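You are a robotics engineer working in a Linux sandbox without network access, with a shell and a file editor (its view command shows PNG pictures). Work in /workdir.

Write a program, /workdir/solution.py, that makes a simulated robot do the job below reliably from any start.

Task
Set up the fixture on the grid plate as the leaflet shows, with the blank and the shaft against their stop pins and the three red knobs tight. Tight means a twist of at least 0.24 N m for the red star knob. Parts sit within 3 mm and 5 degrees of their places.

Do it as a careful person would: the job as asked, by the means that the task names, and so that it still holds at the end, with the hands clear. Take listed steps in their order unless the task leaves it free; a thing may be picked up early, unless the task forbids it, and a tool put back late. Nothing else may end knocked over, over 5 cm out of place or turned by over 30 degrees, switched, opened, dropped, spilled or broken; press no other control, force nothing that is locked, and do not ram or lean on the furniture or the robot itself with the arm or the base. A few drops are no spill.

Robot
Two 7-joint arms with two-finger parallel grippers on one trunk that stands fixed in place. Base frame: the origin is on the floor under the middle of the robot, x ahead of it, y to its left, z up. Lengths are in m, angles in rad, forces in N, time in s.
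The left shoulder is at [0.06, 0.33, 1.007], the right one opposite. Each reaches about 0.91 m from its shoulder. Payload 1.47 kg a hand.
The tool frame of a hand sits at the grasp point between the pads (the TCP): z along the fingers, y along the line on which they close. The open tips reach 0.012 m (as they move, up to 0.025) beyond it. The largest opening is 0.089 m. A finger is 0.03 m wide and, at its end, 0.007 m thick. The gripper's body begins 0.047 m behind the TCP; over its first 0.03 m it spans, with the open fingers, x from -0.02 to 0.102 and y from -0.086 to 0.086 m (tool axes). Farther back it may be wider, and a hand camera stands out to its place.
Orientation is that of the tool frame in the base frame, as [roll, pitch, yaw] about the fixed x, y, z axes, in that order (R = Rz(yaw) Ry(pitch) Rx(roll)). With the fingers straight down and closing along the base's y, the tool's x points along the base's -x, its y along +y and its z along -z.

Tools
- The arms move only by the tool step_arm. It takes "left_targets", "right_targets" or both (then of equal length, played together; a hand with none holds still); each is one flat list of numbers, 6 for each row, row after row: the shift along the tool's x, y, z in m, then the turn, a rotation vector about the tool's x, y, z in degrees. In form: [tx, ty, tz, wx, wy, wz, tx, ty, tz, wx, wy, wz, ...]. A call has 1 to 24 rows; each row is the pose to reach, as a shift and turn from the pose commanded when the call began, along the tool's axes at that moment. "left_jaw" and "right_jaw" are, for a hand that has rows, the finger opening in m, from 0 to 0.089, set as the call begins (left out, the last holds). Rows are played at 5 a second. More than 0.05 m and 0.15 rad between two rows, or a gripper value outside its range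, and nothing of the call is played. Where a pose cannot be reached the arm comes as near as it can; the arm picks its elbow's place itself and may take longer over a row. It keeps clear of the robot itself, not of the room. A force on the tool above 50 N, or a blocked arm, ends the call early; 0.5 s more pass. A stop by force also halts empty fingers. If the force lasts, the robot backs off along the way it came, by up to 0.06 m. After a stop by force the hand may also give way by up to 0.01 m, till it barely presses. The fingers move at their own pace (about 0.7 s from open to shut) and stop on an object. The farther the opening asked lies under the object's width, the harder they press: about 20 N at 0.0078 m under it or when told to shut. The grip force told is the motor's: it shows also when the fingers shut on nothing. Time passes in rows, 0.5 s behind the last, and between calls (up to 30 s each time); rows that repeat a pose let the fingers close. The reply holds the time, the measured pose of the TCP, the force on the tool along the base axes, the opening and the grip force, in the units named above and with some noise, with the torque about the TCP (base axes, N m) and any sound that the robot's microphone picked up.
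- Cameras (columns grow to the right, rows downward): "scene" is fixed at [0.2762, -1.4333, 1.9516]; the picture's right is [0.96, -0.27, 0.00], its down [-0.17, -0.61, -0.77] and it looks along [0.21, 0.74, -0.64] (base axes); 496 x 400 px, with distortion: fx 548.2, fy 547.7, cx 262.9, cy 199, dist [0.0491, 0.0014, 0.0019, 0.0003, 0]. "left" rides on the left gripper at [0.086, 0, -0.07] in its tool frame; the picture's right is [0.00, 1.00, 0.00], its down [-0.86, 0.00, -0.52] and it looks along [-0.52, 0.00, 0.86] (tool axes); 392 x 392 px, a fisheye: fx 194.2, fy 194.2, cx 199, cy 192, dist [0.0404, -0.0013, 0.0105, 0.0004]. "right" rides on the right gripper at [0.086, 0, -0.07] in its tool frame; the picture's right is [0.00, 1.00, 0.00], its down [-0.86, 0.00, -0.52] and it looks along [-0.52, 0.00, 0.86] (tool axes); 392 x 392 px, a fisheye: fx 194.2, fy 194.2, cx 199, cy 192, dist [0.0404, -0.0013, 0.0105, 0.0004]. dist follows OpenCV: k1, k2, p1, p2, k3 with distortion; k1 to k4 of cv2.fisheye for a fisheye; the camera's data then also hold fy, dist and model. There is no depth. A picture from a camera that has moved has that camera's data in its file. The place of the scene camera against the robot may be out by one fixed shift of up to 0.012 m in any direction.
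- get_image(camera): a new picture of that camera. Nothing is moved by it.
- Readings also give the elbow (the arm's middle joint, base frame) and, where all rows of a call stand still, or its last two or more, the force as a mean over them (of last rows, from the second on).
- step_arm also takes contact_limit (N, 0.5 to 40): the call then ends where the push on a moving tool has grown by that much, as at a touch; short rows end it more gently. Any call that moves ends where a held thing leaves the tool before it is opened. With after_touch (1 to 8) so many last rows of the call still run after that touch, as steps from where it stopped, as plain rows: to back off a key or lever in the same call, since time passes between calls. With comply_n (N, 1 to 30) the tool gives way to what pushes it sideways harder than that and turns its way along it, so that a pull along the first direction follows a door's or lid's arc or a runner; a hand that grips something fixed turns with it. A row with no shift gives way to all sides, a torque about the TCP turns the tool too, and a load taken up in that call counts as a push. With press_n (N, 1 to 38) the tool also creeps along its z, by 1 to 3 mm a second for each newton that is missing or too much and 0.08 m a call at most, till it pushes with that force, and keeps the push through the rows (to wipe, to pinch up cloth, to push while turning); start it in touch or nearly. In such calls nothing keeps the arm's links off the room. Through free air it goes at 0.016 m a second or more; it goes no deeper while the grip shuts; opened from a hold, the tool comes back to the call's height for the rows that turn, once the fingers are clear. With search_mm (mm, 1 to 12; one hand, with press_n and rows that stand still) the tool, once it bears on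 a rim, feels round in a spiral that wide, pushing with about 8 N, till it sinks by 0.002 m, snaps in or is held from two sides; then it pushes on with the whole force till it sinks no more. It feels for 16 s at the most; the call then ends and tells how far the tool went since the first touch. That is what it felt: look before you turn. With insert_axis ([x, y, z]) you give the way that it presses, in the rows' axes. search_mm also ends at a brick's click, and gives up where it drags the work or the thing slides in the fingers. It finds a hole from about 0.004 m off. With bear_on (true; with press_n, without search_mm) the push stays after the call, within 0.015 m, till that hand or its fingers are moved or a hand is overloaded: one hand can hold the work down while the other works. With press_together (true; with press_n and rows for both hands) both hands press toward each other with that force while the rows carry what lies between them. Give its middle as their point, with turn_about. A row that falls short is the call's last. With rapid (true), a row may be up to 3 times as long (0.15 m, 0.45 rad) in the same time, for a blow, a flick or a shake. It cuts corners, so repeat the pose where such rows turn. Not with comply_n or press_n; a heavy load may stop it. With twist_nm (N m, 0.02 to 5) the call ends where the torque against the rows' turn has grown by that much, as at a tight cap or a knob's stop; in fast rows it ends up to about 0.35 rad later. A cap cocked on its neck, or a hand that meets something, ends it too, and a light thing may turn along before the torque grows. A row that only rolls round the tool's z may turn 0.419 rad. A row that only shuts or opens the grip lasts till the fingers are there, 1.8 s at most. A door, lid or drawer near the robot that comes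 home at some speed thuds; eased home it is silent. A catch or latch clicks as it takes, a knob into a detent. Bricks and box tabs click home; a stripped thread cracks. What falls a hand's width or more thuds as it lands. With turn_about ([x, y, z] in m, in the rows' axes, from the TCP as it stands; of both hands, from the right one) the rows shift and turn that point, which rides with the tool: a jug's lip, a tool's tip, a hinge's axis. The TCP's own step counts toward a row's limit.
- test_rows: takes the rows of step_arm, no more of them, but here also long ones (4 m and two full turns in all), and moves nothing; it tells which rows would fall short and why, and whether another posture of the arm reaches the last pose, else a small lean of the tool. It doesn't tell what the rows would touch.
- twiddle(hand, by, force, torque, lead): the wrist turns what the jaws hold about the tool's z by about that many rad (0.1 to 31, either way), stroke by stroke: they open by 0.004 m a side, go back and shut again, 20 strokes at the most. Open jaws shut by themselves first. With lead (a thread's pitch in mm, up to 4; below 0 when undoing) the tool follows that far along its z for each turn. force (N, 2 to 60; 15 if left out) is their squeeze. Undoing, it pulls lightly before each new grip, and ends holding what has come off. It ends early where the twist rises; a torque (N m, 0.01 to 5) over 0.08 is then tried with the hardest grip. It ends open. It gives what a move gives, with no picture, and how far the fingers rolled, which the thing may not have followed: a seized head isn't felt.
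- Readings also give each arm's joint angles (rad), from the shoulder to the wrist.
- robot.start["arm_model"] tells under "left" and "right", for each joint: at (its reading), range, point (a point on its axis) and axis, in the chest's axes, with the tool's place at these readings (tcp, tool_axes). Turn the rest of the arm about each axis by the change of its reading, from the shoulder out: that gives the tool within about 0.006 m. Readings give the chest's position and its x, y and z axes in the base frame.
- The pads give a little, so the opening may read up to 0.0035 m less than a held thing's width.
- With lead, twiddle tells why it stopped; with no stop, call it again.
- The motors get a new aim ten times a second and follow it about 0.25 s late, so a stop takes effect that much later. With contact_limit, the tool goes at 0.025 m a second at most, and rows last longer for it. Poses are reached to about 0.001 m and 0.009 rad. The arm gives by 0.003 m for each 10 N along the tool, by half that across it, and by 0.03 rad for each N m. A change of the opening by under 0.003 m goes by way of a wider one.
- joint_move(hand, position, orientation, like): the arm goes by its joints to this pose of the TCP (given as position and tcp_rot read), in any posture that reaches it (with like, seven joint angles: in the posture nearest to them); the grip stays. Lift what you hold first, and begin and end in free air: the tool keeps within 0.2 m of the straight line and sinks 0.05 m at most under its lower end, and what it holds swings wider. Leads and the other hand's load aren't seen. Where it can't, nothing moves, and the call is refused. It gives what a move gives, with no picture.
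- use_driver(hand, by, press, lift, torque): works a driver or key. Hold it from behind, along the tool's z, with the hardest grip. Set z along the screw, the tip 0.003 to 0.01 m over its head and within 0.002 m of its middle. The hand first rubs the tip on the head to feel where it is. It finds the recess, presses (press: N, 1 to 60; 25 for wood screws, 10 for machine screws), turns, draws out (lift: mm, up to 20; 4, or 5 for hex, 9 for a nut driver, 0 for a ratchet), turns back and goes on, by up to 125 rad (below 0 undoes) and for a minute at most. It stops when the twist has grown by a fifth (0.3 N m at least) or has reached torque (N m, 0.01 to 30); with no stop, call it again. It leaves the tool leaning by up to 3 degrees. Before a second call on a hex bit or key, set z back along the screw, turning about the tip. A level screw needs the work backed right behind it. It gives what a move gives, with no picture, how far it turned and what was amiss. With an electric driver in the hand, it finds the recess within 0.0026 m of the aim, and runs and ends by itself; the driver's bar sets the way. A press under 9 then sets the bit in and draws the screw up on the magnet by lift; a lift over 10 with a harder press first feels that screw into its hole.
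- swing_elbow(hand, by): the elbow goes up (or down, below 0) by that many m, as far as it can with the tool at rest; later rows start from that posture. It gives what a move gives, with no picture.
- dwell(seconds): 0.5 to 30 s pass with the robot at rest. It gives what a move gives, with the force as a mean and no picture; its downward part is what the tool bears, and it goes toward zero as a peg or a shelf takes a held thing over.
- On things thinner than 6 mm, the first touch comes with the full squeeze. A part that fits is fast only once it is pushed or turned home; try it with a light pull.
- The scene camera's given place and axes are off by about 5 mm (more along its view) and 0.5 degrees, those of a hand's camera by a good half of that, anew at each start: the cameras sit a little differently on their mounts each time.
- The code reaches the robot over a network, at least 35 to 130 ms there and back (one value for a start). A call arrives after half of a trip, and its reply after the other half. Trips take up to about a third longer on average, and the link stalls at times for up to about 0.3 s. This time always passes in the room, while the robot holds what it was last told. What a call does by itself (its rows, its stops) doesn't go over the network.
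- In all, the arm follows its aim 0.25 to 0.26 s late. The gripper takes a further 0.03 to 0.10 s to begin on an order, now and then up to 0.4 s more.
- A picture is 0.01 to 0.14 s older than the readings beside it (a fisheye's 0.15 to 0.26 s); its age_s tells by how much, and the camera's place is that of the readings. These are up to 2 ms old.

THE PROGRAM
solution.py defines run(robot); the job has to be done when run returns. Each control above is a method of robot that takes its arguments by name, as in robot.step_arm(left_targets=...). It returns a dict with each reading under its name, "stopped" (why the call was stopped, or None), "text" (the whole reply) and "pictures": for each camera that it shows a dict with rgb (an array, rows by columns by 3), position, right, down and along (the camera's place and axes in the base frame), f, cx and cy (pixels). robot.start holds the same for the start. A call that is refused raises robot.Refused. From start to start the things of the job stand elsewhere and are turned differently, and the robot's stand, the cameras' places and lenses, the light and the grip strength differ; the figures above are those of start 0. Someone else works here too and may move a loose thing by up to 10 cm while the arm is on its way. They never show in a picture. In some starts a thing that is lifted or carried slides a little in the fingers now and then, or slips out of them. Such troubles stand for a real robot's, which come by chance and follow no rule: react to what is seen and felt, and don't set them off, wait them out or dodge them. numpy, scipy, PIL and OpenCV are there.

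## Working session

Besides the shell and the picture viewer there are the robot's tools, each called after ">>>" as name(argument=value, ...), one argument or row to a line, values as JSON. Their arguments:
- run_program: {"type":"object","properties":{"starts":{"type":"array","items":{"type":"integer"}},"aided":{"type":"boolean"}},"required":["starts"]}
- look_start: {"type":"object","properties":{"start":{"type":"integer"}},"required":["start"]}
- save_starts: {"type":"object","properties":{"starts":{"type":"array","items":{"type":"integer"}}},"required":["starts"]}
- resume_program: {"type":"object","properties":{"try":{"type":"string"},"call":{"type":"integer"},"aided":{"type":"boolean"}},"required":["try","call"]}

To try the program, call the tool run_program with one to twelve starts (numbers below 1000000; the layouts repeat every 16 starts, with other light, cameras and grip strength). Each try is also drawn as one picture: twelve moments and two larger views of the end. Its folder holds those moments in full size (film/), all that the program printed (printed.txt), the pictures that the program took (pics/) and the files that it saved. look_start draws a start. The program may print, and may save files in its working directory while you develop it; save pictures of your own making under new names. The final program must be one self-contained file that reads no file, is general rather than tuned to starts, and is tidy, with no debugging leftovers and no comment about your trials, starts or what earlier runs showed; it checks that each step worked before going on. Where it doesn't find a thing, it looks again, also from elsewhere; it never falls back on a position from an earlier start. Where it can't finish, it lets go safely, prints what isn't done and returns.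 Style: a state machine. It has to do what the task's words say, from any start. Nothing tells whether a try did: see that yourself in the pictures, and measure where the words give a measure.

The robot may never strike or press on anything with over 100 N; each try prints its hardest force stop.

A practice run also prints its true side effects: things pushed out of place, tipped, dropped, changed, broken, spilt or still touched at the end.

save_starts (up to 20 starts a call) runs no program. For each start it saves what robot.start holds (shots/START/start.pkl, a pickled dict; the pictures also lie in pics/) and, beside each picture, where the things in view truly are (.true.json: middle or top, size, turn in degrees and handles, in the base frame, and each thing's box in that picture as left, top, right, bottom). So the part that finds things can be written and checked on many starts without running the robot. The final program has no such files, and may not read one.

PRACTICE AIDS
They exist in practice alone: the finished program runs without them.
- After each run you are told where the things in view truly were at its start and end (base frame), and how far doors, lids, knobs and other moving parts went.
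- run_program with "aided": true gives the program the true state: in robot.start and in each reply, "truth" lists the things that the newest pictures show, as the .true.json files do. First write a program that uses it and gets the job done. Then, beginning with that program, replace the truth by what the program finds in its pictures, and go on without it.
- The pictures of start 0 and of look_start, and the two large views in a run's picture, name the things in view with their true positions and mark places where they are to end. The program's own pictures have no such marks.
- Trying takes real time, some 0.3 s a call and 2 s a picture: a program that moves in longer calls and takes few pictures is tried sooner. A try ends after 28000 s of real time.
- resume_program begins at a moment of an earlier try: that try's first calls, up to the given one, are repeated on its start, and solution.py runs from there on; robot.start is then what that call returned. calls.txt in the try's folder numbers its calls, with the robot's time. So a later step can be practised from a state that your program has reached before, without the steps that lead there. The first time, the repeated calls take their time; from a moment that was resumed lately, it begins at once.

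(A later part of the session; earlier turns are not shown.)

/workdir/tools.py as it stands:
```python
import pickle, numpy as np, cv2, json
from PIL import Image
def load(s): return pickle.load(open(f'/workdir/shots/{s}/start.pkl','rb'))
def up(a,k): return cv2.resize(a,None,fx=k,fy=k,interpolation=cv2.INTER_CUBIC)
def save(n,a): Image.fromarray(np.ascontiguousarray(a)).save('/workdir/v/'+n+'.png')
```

View /workdir/v/a.png

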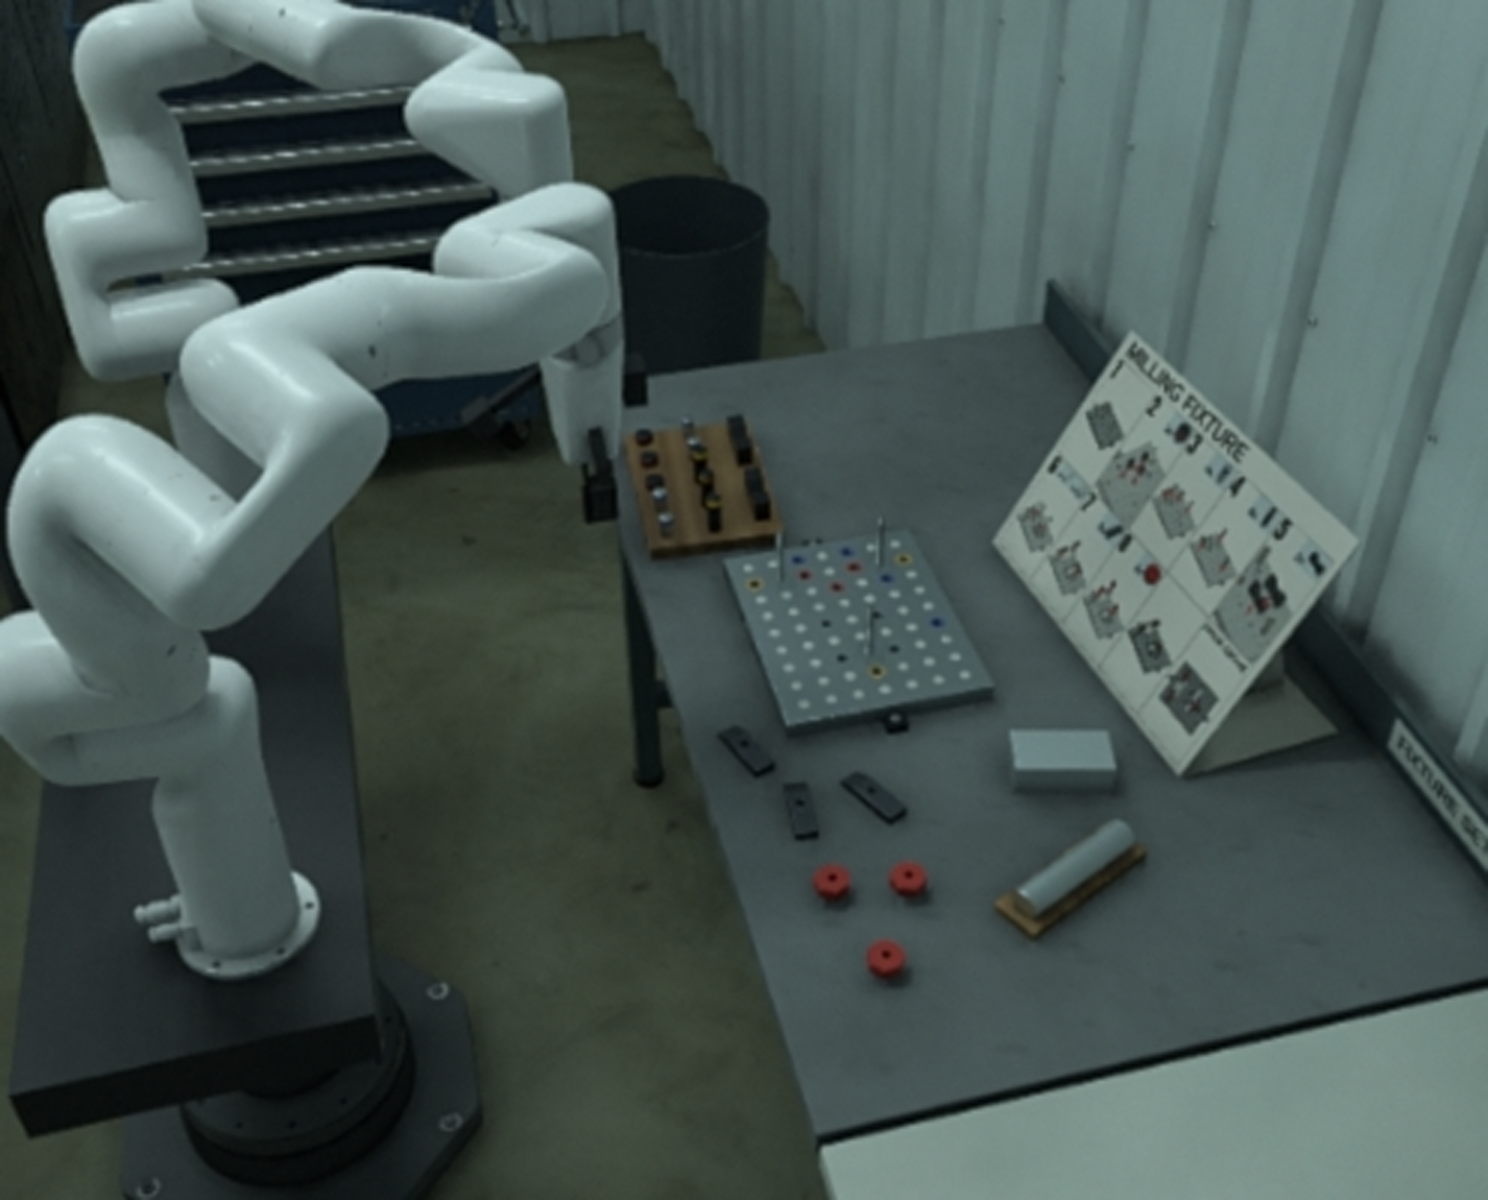

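View /workdir/v/b.png

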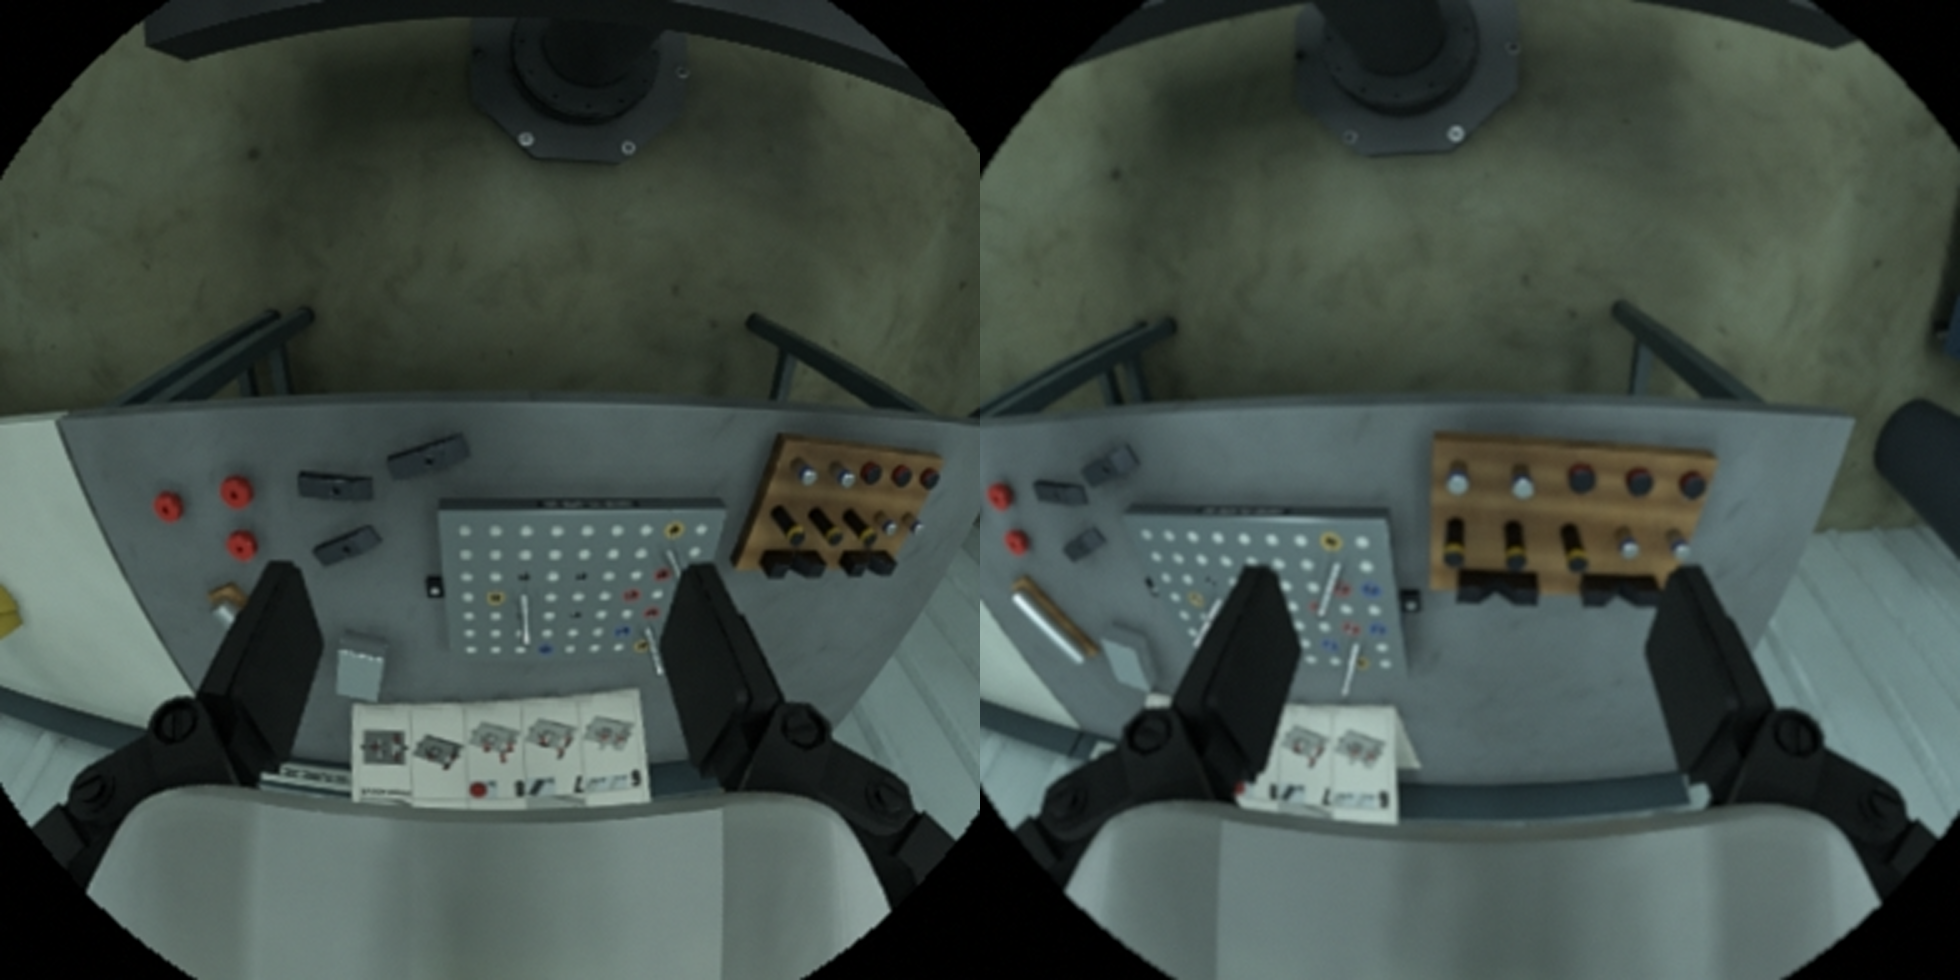

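View /workdir/v/c.png

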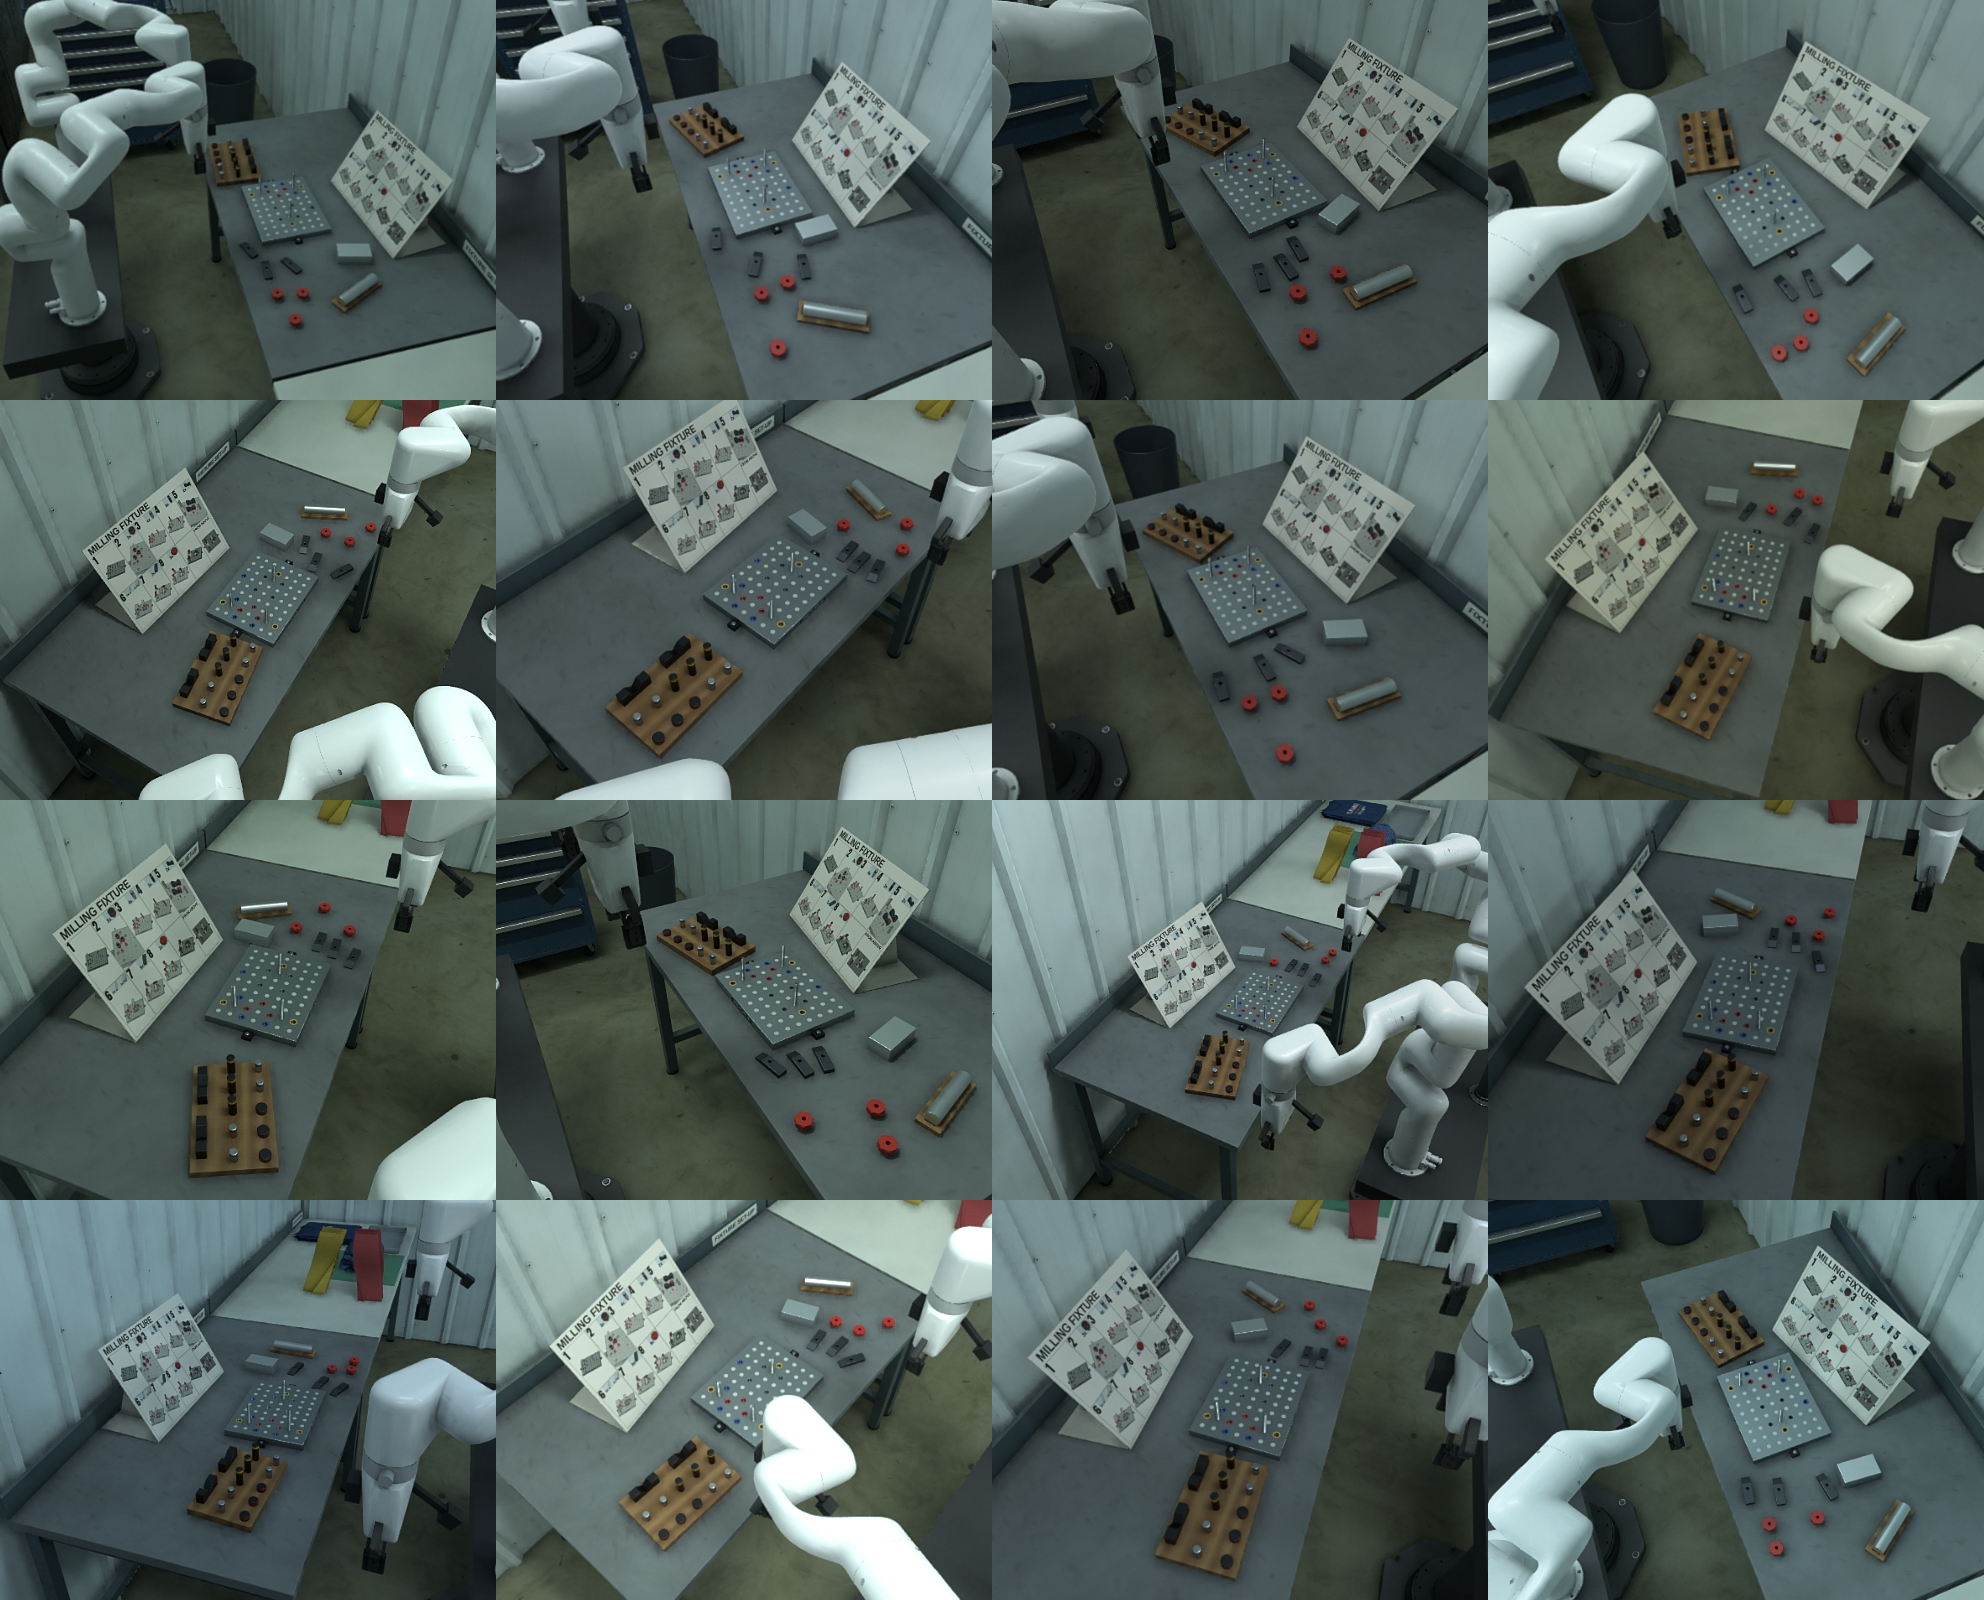

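```bash
cd /workdir; python3 -c "
import json
for s in range(16):
    seen={}
    for c in ('scene','left','right'):
        for t in json.load(open(f'shots/{s}/pics/000_{c}.true.json'))['things']:
            seen[(t['name'],tuple(t['centre']))]=t
    print('--',s, len(seen))
    from tools import load
    d=load(s); print(d['left_position'],d['right_position'],d['chest position'],d['left_joint angles'],d['right_joint angles'])
    for k,t in seen.items():
        if s<2 or not any(w in t['name'] for w in ('pad','pin','post')): print('  ',t['name'],t['centre'],t['size'],t['yaw'],[ (a,b) for a,b in t.items() if a not in ('name','centre','size','yaw','tilt','box','foot_top_z')])
"
```

```text
-- 0 16
[0.4399, 0.1437, 1.0377] [0.4308, -0.1698, 1.068] [0.0, 0.0001, 1.0069] [1.452, -0.312, -0.873, 2.032, -0.246, 1.323, -2.475] [1.471, -0.436, -0.86, 2.005, -0.33, 1.438, -2.436]
   red-banded rest pad [0.566, 0.334, 0.76] [0.024, 0.024, 0.024] -94.0 []
   red-banded rest pad [0.563, 0.283, 0.76] [0.024, 0.024, 0.024] -94.0 []
   red-banded rest pad [0.559, 0.232, 0.76] [0.024, 0.024, 0.024] -94.0 []
   blue-banded stop pin [0.556, 0.181, 0.768] [0.016, 0.016, 0.04] -94.0 []
   blue-banded stop pin [0.553, 0.13, 0.768] [0.016, 0.016, 0.04] -94.0 []
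   blue-banded stop pin [0.624, 0.33, 0.768] [0.016, 0.016, 0.04] -94.0 []
   blue-banded stop pin [0.621, 0.279, 0.768] [0.016, 0.016, 0.04] -94.0 []
   yellow-banded heel post [0.617, 0.228, 0.778] [0.018, 0.018, 0.06] -94.0 []
   yellow-banded heel post [0.614, 0.177, 0.778] [0.018, 0.018, 0.06] -94.0 []
   yellow-banded heel post [0.611, 0.126, 0.778] [0.018, 0.018, 0.06] -94.0 []
   black vee block [0.681, 0.284, 0.768] [0.076, 0.02, 0.04] -94.0 []
   black vee block [0.673, 0.164, 0.768] [0.076, 0.02, 0.04] -94.0 []
   square aluminium blank [0.86, -0.346, 0.758] [0.056, 0.1, 0.036] -105.0 []
   turned aluminium shaft [0.815, -0.484, 0.763] [0.03, 0.14, 0.03] -65.0 []
   steel strap clamp [0.59, -0.328, 0.746] [0.076, 0.024, 0.012] -96.0 []
   steel strap clamp [0.558, -0.233, 0.746] [0.076, 0.024, 0.012] -72.0 []
-- 1 16
[0.3688, 0.1317, 1.121] [0.4161, -0.2028, 1.0391] [0.0, 0.0001, 1.0072] [1.045, -0.391, -0.365, 1.955, -0.136, 1.555, -2.433] [1.408, -0.569, -0.838, 2.157, -0.419, 1.405, -2.41]
   red-banded rest pad [0.572, 0.358, 0.76] [0.024, 0.024, 0.024] -74.0 []
   red-banded rest pad [0.586, 0.309, 0.76] [0.024, 0.024, 0.024] -74.0 []
   red-banded rest pad [0.6, 0.26, 0.76] [0.024, 0.024, 0.024] -74.0 []
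   blue-banded stop pin [0.614, 0.211, 0.768] [0.016, 0.016, 0.04] -74.0 []
   blue-banded stop pin [0.628, 0.162, 0.768] [0.016, 0.016, 0.04] -74.0 []
   blue-banded stop pin [0.627, 0.374, 0.768] [0.016, 0.016, 0.04] -74.0 []
   blue-banded stop pin [0.642, 0.325, 0.768] [0.016, 0.016, 0.04] -74.0 []
   yellow-banded heel post [0.656, 0.276, 0.778] [0.018, 0.018, 0.06] -74.0 []
   yellow-banded heel post [0.67, 0.227, 0.778] [0.018, 0.018, 0.06] -74.0 []
   yellow-banded heel post [0.684, 0.178, 0.778] [0.018, 0.018, 0.06] -74.0 []
   black vee block [0.697, 0.35, 0.768] [0.076, 0.02, 0.04] -74.0 []
   black vee block [0.73, 0.235, 0.768] [0.076, 0.02, 0.04] -74.0 []
   square aluminium blank [0.814, -0.283, 0.758] [0.056, 0.1, 0.036] -91.0 []
   turned aluminium shaft [0.744, -0.516, 0.763] [0.03, 0.14, 0.03] -121.0 []
   steel strap clamp [0.555, -0.204, 0.746] [0.076, 0.024, 0.012] -104.0 []
   steel strap clamp [0.627, -0.319, 0.746] [0.076, 0.024, 0.012] -122.0 []
-- 2 16
[0.3532, 0.6027, 1.0202] [0.4398, -0.1434, 1.0321] [-0.0001, 0.0001, 1.0071] [-0.641, -0.262, -0.098, 2.159, -0.026, 1.244, 2.416] [1.473, -0.319, -0.894, 2.047, -0.255, 1.307, -2.468]
   black vee block [0.732, 0.329, 0.768] [0.076, 0.02, 0.04] -68.0 []
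   black vee block [0.776, 0.217, 0.768] [0.076, 0.02, 0.04] -68.0 []
   square aluminium blank [0.833, -0.274, 0.758] [0.056, 0.1, 0.036] -72.0 []
   turned aluminium shaft [0.785, -0.483, 0.763] [0.03, 0.14, 0.03] -94.0 []
   steel strap clamp [0.574, -0.336, 0.746] [0.076, 0.024, 0.012] -107.0 []
   steel strap clamp [0.637, -0.338, 0.746] [0.076, 0.024, 0.012] -92.0 []
-- 3 16
[0.4441, 0.6747, 0.9953] [0.4382, -0.1487, 1.0579] [0.0001, 0.0, 1.0071] [-0.555, 0.14, -0.188, 1.792, 0.028, 1.211, 2.389] [1.454, -0.337, -0.86, 1.99, -0.258, 1.384, -2.47]
   black vee block [0.782, 0.267, 0.768] [0.076, 0.02, 0.04] -110.0 []
   black vee block [0.742, 0.154, 0.768] [0.076, 0.02, 0.04] -110.0 []
   square aluminium blank [0.829, -0.346, 0.758] [0.056, 0.1, 0.036] -81.0 []
   turned aluminium shaft [0.76, -0.531, 0.763] [0.03, 0.14, 0.03] -78.0 []
   steel strap clamp [0.542, -0.277, 0.746] [0.076, 0.024, 0.012] -95.0 []
   steel strap clamp [0.652, -0.31, 0.746] [0.076, 0.024, 0.012] -84.0 []
-- 4 16
[0.4489, 0.6695, 0.9955] [0.4165, -0.2019, 1.0767] [0.0, -0.0, 1.007] [-0.469, 0.143, -0.265, 1.792, 0.04, 1.211, 2.395] [1.401, -0.546, -0.799, 2.049, -0.384, 1.497, -2.431]
   black vee block [0.734, 0.292, 0.768] [0.076, 0.02, 0.04] -80.0 []
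   black vee block [0.754, 0.174, 0.768] [0.076, 0.02, 0.04] -80.0 []
   square aluminium blank [0.804, -0.312, 0.758] [0.056, 0.1, 0.036] -94.0 []
   turned aluminium shaft [0.724, -0.506, 0.763] [0.03, 0.14, 0.03] -65.0 []
   steel strap clamp [0.558, -0.293, 0.746] [0.076, 0.024, 0.012] -118.0 []
   steel strap clamp [0.648, -0.286, 0.746] [0.076, 0.024, 0.012] -81.0 []
-- 5 16
[0.3446, 0.6116, 1.0608] [0.3681, -0.1336, 1.0826] [-0.0, 0.0, 1.0069] [-0.939, -0.271, 0.138, 2.047, 0.038, 1.361, 2.328] [1.051, -0.419, -0.382, 2.084, -0.154, 1.45, -2.424]
   black vee block [0.748, 0.351, 0.768] [0.076, 0.02, 0.04] -89.0 []
   black vee block [0.751, 0.231, 0.768] [0.076, 0.02, 0.04] -89.0 []
   square aluminium blank [0.795, -0.301, 0.758] [0.056, 0.1, 0.036] -102.0 []
   turned aluminium shaft [0.736, -0.517, 0.763] [0.03, 0.14, 0.03] -112.0 []
   steel strap clamp [0.564, -0.295, 0.746] [0.076, 0.024, 0.012] -76.0 []
   steel strap clamp [0.614, -0.293, 0.746] [0.076, 0.024, 0.012] -89.0 []
-- 6 16
[0.428, 0.1764, 1.0537] [0.4078, -0.2189, 1.0462] [-0.0001, -0.0001, 1.007] [0.688, -0.283, -0.253, 2.073, -0.072, 1.344, -2.681] [1.367, -0.623, -0.803, 2.173, -0.438, 1.445, -2.416]
   black vee block [0.702, 0.32, 0.768] [0.076, 0.02, 0.04] -63.0 []
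   black vee block [0.756, 0.213, 0.768] [0.076, 0.02, 0.04] -63.0 []
   square aluminium blank [0.876, -0.327, 0.758] [0.056, 0.1, 0.036] -115.0 []
   turned aluminium shaft [0.814, -0.489, 0.763] [0.03, 0.14, 0.03] -97.0 []
   steel strap clamp [0.544, -0.313, 0.746] [0.076, 0.024, 0.012] -101.0 []
   steel strap clamp [0.656, -0.316, 0.746] [0.076, 0.024, 0.012] -92.0 []
-- 7 16
[0.4462, 0.2335, 1.0739] [0.3552, -0.1645, 1.0977] [-0.0, 0.0002, 1.007] [1.145, -0.393, -0.735, 2.009, -0.262, 1.436, -2.656] [1.112, -0.531, -0.436, 2.105, -0.216, 1.527, -2.403]
   black vee block [0.788, 0.338, 0.768] [0.076, 0.02, 0.04] -100.0 []
   black vee block [0.768, 0.22, 0.768] [0.076, 0.02, 0.04] -100.0 []
   square aluminium blank [0.867, -0.338, 0.758] [0.056, 0.1, 0.036] -84.0 []
   turned aluminium shaft [0.736, -0.517, 0.763] [0.03, 0.14, 0.03] -79.0 []
   steel strap clamp [0.551, -0.283, 0.746] [0.076, 0.024, 0.012] -101.0 []
   steel strap clamp [0.626, -0.332, 0.746] [0.076, 0.024, 0.012] -111.0 []
-- 8 16
[0.3477, 0.6084, 1.02] [0.4433, -0.1335, 1.0253] [-0.0001, -0.0001, 1.007] [-0.799, -0.26, 0.026, 2.159, 0.007, 1.244, 2.365] [1.012, -0.185, -0.497, 2.046, -0.093, 1.26, -2.59]
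   black vee block [0.693, 0.367, 0.768] [0.076, 0.02, 0.04] -65.0 []
   black vee block [0.744, 0.258, 0.768] [0.076, 0.02, 0.04] -65.0 []
   square aluminium blank [0.845, -0.28, 0.758] [0.056, 0.1, 0.036] -91.0 []
   turned aluminium shaft [0.864, -0.4, 0.763] [0.03, 0.14, 0.03] -59.0 []
   steel strap clamp [0.561, -0.286, 0.746] [0.076, 0.024, 0.012] -94.0 []
   steel strap clamp [0.618, -0.31, 0.746] [0.076, 0.024, 0.012] -87.0 []
-- 9 16
[0.3489, 0.1776, 1.1101] [0.3609, -0.1522, 1.0964] [0.0, 0.0, 1.0071] [1.065, -0.559, -0.405, 2.093, -0.209, 1.571, -2.426] [1.005, -0.468, -0.356, 2.084, -0.159, 1.501, -2.445]
   black vee block [0.698, 0.303, 0.768] [0.076, 0.02, 0.04] -75.0 []
   black vee block [0.729, 0.187, 0.768] [0.076, 0.02, 0.04] -75.0 []
   square aluminium blank [0.846, -0.337, 0.758] [0.056, 0.1, 0.036] -76.0 []
   turned aluminium shaft [0.826, -0.515, 0.763] [0.03, 0.14, 0.03] -73.0 []
   steel strap clamp [0.579, -0.259, 0.746] [0.076, 0.024, 0.012] -79.0 []
   steel strap clamp [0.634, -0.289, 0.746] [0.076, 0.024, 0.012] -92.0 []
-- 10 16
[0.3525, 0.6036, 1.0387] [0.4326, -0.1654, 1.069] [-0.0, 0.0, 1.007] [-0.916, -0.269, 0.145, 2.11, 0.04, 1.297, 2.354] [1.48, -0.419, -0.866, 1.993, -0.319, 1.436, -2.438]
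   black vee block [0.745, 0.349, 0.768] [0.076, 0.02, 0.04] -74.0 []
   black vee block [0.778, 0.234, 0.768] [0.076, 0.02, 0.04] -74.0 []
   square aluminium blank [0.876, -0.316, 0.758] [0.056, 0.1, 0.036] -73.0 []
   turned aluminium shaft [0.758, -0.514, 0.763] [0.03, 0.14, 0.03] -116.0 []
   steel strap clamp [0.584, -0.293, 0.746] [0.076, 0.024, 0.012] -92.0 []
   steel strap clamp [0.652, -0.333, 0.746] [0.076, 0.024, 0.012] -87.0 []
-- 11 16
[0.4434, 0.6754, 0.9952] [0.3678, -0.1347, 1.1144] [-0.0, -0.0001, 1.0071] [-0.328, 0.152, -0.436, 1.792, 0.068, 1.213, 2.36] [0.986, -0.396, -0.325, 1.984, -0.124, 1.534, -2.45]
   black vee block [0.783, 0.283, 0.768] [0.076, 0.02, 0.04] -102.0 []
   black vee block [0.758, 0.165, 0.768] [0.076, 0.02, 0.04] -102.0 []
   square aluminium blank [0.859, -0.337, 0.758] [0.056, 0.1, 0.036] -70.0 []
   turned aluminium shaft [0.846, -0.455, 0.763] [0.03, 0.14, 0.03] -110.0 []
   steel strap clamp [0.559, -0.271, 0.746] [0.076, 0.024, 0.012] -69.0 []
   steel strap clamp [0.633, -0.332, 0.746] [0.076, 0.024, 0.012] -79.0 []
-- 12 16
[0.3549, 0.601, 1.0316] [0.3566, -0.1619, 1.1] [-0.0001, -0.0, 1.007] [-0.909, -0.267, 0.147, 2.129, 0.04, 1.278, 2.363] [1.117, -0.522, -0.44, 2.091, -0.213, 1.531, -2.402]
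   black vee block [0.779, 0.317, 0.768] [0.076, 0.02, 0.04] -94.0 []
   black vee block [0.771, 0.197, 0.768] [0.076, 0.02, 0.04] -94.0 []
   square aluminium blank [0.853, -0.33, 0.758] [0.056, 0.1, 0.036] -94.0 []
   turned aluminium shaft [0.783, -0.478, 0.763] [0.03, 0.14, 0.03] -92.0 []
   steel strap clamp [0.572, -0.27, 0.746] [0.076, 0.024, 0.012] -113.0 []
   steel strap clamp [0.639, -0.29, 0.746] [0.076, 0.024, 0.012] -107.0 []
-- 13 16
[0.4098, 0.2151, 1.0302] [0.3555, -0.1642, 1.1242] [-0.0, 0.0001, 1.0069] [0.66, -0.393, -0.288, 2.229, -0.113, 1.293, -2.719] [1.134, -0.515, -0.44, 2.014, -0.211, 1.599, -2.403]
   black vee block [0.732, 0.323, 0.768] [0.076, 0.02, 0.04] -94.0 []
   black vee block [0.725, 0.204, 0.768] [0.076, 0.02, 0.04] -94.0 []
   square aluminium blank [0.796, -0.363, 0.758] [0.056, 0.1, 0.036] -70.0 []
   turned aluminium shaft [0.807, -0.514, 0.763] [0.03, 0.14, 0.03] -57.0 []
   steel strap clamp [0.583, -0.326, 0.746] [0.076, 0.024, 0.012] -120.0 []
   steel strap clamp [0.643, -0.341, 0.746] [0.076, 0.024, 0.012] -91.0 []
-- 14 16
[0.3519, 0.1718, 1.1067] [0.3599, -0.1545, 1.1109] [-0.0001, -0.0001, 1.007] [1.066, -0.541, -0.405, 2.091, -0.204, 1.555, -2.424] [1.059, -0.475, -0.391, 2.04, -0.175, 1.546, -2.429]
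   black vee block [0.753, 0.29, 0.768] [0.076, 0.02, 0.04] -87.0 []
   black vee block [0.76, 0.17, 0.768] [0.076, 0.02, 0.04] -87.0 []
   square aluminium blank [0.821, -0.339, 0.758] [0.056, 0.1, 0.036] -58.0 []
   turned aluminium shaft [0.838, -0.522, 0.763] [0.03, 0.14, 0.03] -119.0 []
   steel strap clamp [0.588, -0.302, 0.746] [0.076, 0.024, 0.012] -88.0 []
   steel strap clamp [0.632, -0.297, 0.746] [0.076, 0.024, 0.012] -88.0 []
-- 15 16
[0.4498, 0.6688, 1.0653] [0.4209, -0.1922, 1.0305] [-0.0001, -0.0, 1.0072] [-0.473, 0.133, -0.265, 1.604, 0.035, 1.408, 2.402] [1.41, -0.518, -0.848, 2.157, -0.391, 1.361, -2.424]
   black vee block [0.729, 0.307, 0.768] [0.076, 0.02, 0.04] -79.0 []
   black vee block [0.751, 0.19, 0.768] [0.076, 0.02, 0.04] -79.0 []
   square aluminium blank [0.85, -0.35, 0.758] [0.056, 0.1, 0.036] -95.0 []
   turned aluminium shaft [0.854, -0.516, 0.763] [0.03, 0.14, 0.03] -59.0 []
   steel strap clamp [0.563, -0.288, 0.746] [0.076, 0.024, 0.012] -101.0 []
   steel strap clamp [0.638, -0.321, 0.746] [0.076, 0.024, 0.012] -104.0 []
```

>>> look_start(
  start=5,
)

```text
t: 0.0
left_position: [0.3446, 0.6116, 1.0608]
left_tcp_rot: [-3.141, 0.0, -3.142]
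left_wrist_force: [0.0, 0.0, -0.7]
left_ft_torque: [0.01, 0.01, 0.01]
left_opening: 0.0888
left_grasp_force: 0.0
left_joint angles: [-0.939, -0.271, 0.138, 2.047, 0.038, 1.361, 2.328]
left_elbow: [0.0468, 0.3017, 1.3025]
right_position: [0.3681, -0.1336, 1.0826]
right_tcp_rot: [-3.142, 0.0, 3.141]
right_wrist_force: [0.9, 0.0, 0.4]
right_ft_torque: [0.03, -0.01, -0.02]
right_opening: 0.0889
right_grasp_force: 0.2
right_joint angles: [1.051, -0.419, -0.382, 2.084, -0.154, 1.45, -2.424]
right_elbow: [0.0392, -0.402, 1.296]
chest position: [-0.0, 0.0, 1.0069]
chest axes: [[1.0, 0.0, 0.0], [0.0, 1.0, 0.0], [0.0, 0.0, 1.0]]
pictures: runs/002_start5/pics/000_scene.png, runs/002_start5/pics/000_right.png, runs/002_start5/pics/000_left.png
```

View /workdir/runs/002_start5/pics/000_scene.png

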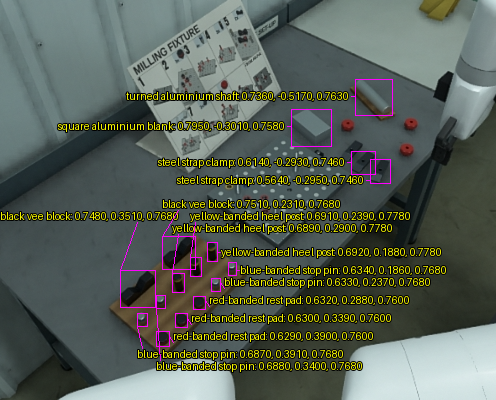

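```bash
cd /workdir; cat >> tools.py <<'EOF'
def project(p,P):
    P=np.asarray(P,float); d=P-p['position']
    x=d@p['right']; y=d@p['down']; z=d@p['along']
    k=p['dist']
    if p['model']=='fisheye':
        r=np.hypot(x,y); th=np.arctan2(r,z); t2=th*th
        s=th*(1+t2*(k[0]+t2*(k[1]+t2*(k[2]+t2*k[3]))))/np.maximum(r,1e-12)
        u,v=x*s,y*s
    else:
        a,b=x/z,y/z; r2=a*a+b*b; s=1+r2*(k[0]+r2*(k[1]+r2*k[4]))
        u=a*s+2*k[2]*a*b+k[3]*(r2+2*a*a); v=b*s+k[2]*(r2+2*b*b)+2*k[3]*a*b
    return np.stack([p['f']*u+p['cx'],p['fy']*v+p['cy']],-1)
def ortho(p,x0,x1,y0,y1,z,res):
    # image up = +x, image left=+y
    xs=np.arange(x1,x0,-res); ys=np.arange(y1,y0,-res)
    X,Y=np.meshgrid(xs,ys,indexing='ij')
    uv=project(p,np.stack([X,Y,np.full_like(X,z)],-1)).astype(np.float32)
    return cv2.remap(p['rgb'],uv[...,0],uv[...,1],cv2.INTER_CUBIC)
EOF
python3 -c "
from tools import *
rows=[]
for r in range(4):
    rows.append(np.hstack([ortho(load(r*4+c)['pictures']['scene'],0.45,1.1,-0.65,0.5,0.755,0.0024) for c in range(4)]))
save('c',np.vstack(rows))
"
```

```text
(no output)
```

View /workdir/v/c.png

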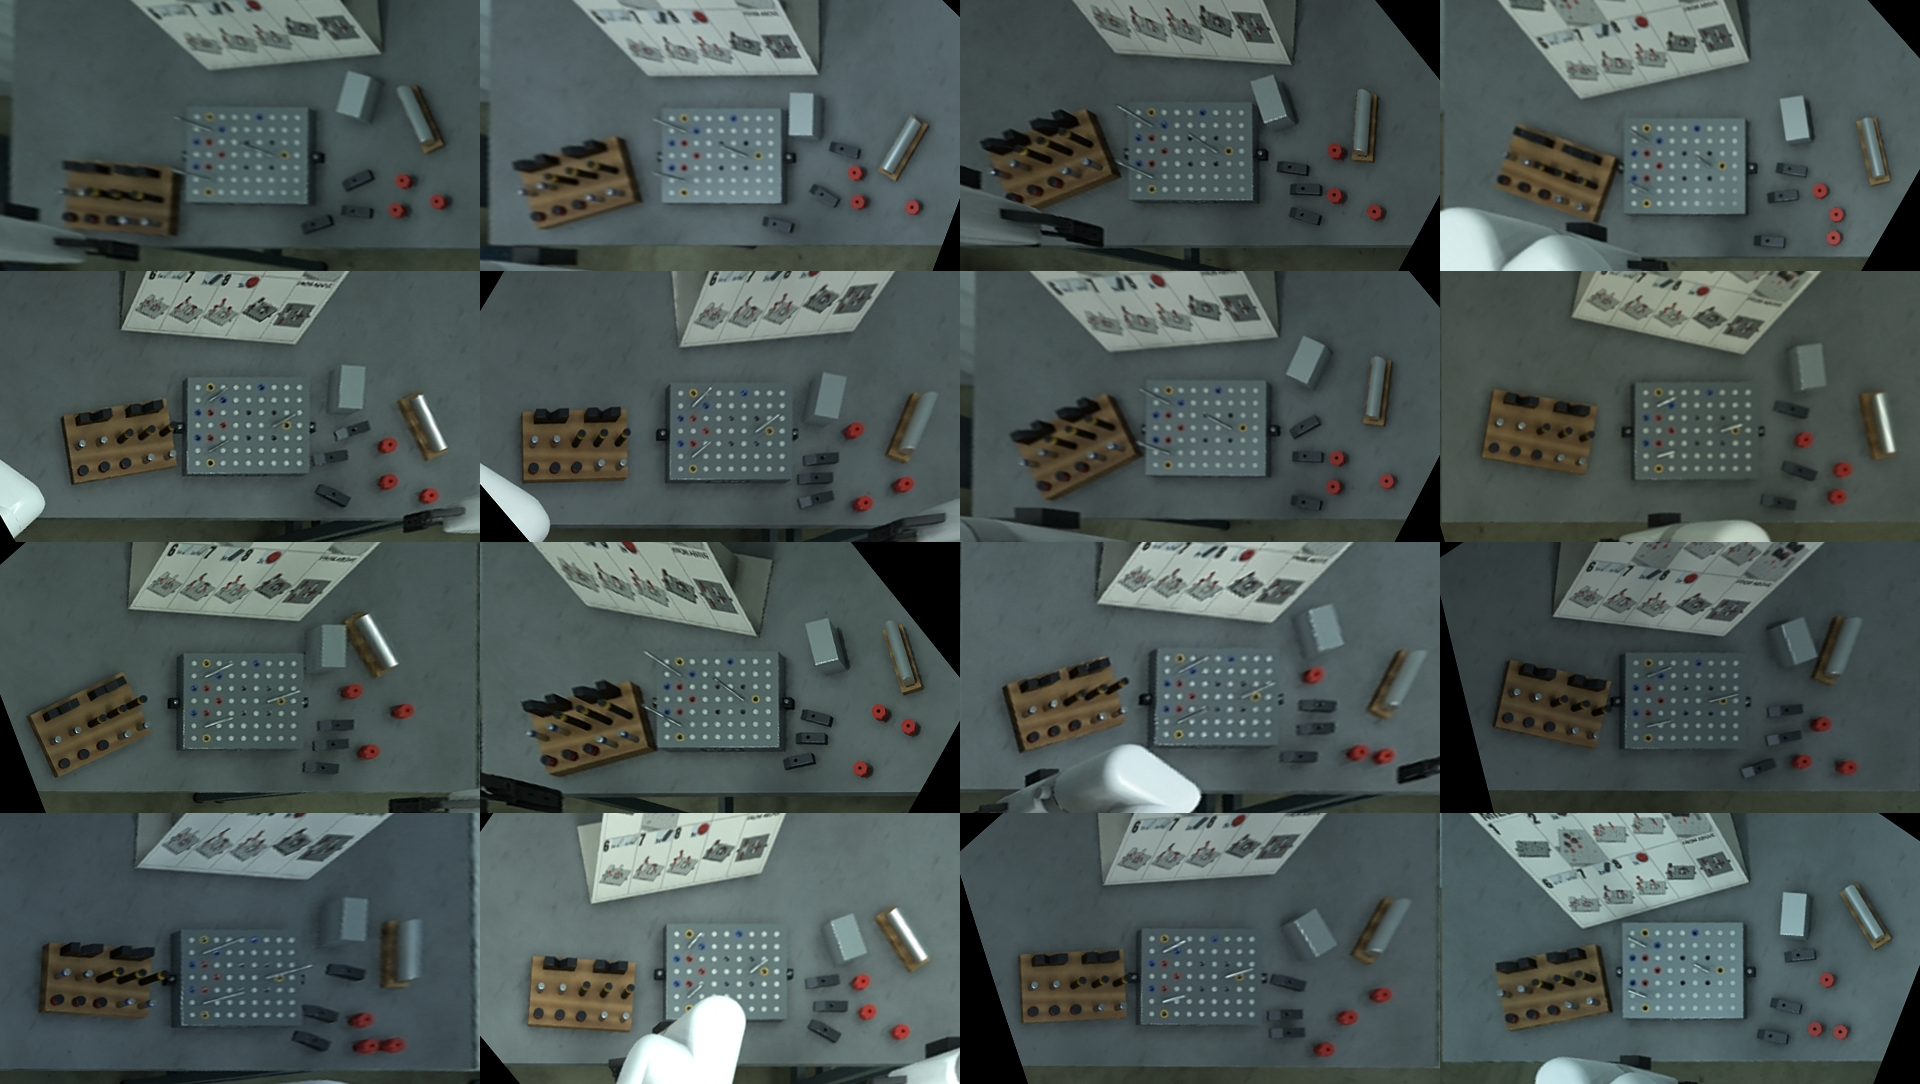

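```bash
cd /workdir; cat > base.py <<'EOF'
import numpy as np, pickle
from scipy.spatial.transform import Rotation as Rot
DOWN=np.diag([-1.,1.,-1.])
def Rz(a): return Rot.from_euler('z',a).as_matrix()
def Ry(a): return Rot.from_euler('y',a).as_matrix()
def Rx(a): return Rot.from_euler('x',a).as_matrix()
class Bot:
    def __init__(s,robot):
        s.r=robot; s.last=robot.start; s.pics=[]
    def pose(s,h):
        return np.array(s.last[h+'_position']),Rot.from_euler('xyz',s.last[h+'_tcp_rot']).as_matrix()
    def rows(s,h,p,R,step=0.045,astep=0.13):
        p0,R0=s.pose(h)
        d=R0.T@(np.array(p)-p0); w=Rot.from_matrix(R0.T@R).as_rotvec()
        n=int(max(1,np.ceil(np.linalg.norm(d)/step),np.ceil(np.linalg.norm(w)/astep)))
        return [np.r_[d*k/n,np.degrees(w)*k/n] for k in range(1,n+1)]
    def move(s,h,p,R,jaw=None,step=0.045,**kw):
        while True:
            rows=s.rows(h,p,R,step)
            a={h+'_targets':[float(x) for r in rows[:24] for x in r]}
            if jaw is not None: a[h+'_jaw']=jaw
            s.last=s.r.step_arm(**a,**kw)
            if len(rows)<=24 or s.last['stopped']: break
        q,Q=s.pose(h)
        print('move',h,np.round(p,4),'err',np.round((q-p)*1000,1),np.round(np.degrees(Rot.from_matrix(Q@R.T).as_rotvec()),2),s.last['stopped'],s.last[h+'_joint angles'],s.last[h+'_wrist_force'],s.last[h+'_opening'],s.last['t'])
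        return s.last
    def snap(s,h,tag=''):
        r=s.r.get_image(camera=h); p=dict(r['pictures'][h]); p['tag']=tag; p['cam']=h
        p['reply']={k:v for k,v in r.items() if k not in('pictures',)}
        s.pics.append(p); pickle.dump(s.pics,open('pics.pkl','wb')); return p
EOF
cat base.py > solution.py; cat >> solution.py <<'EOF'
def run(robot):
    b=Bot(robot)
    r=b.move('left',[0.45,0.45,1.05],DOWN)
    print(r['text'], r.keys(), r['pictures'].keys())
    R=Ry(np.radians(-30))@DOWN
    for y in (-0.16,-0.06,0.04):
        for (x,z) in ((0.88,0.95),(0.93,1.02)):
            b.move('right',[x,y,z],R); p=b.snap('right','leaf')
    print(p['reply'])
    b.move('right',[0.7,-0.07,0.98],DOWN); b.snap('right','plate')
    b.move('right',[0.7,-0.07,0.90],DOWN); b.snap('right','plate')
    b.move('right',[0.7,-0.07,0.98],Ry(np.radians(25))@DOWN); b.snap('right','plate')
    b.move('right',[0.62,-0.35,0.90],DOWN); b.snap('right','loose')
    b.move('right',[0.60,-0.30,0.80],DOWN); b.snap('right','loose')
    b.move('right',[0.62,-0.45,0.82],DOWN); b.snap('right','loose')
    b.move('right',[0.80,-0.45,0.86],DOWN); b.snap('right','loose')
    b.move('left',[0.62,0.24,0.93],DOWN); b.snap('left','rack')
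    b.move('left',[0.60,0.24,0.85],DOWN); b.snap('left','rack')
    b.move('left',[0.68,0.24,0.85],DOWN); b.snap('left','rack')
    b.move('left',[0.68,0.05,0.90],DOWN); b.snap('left','plate')
EOF
```

```text
(no output)
```

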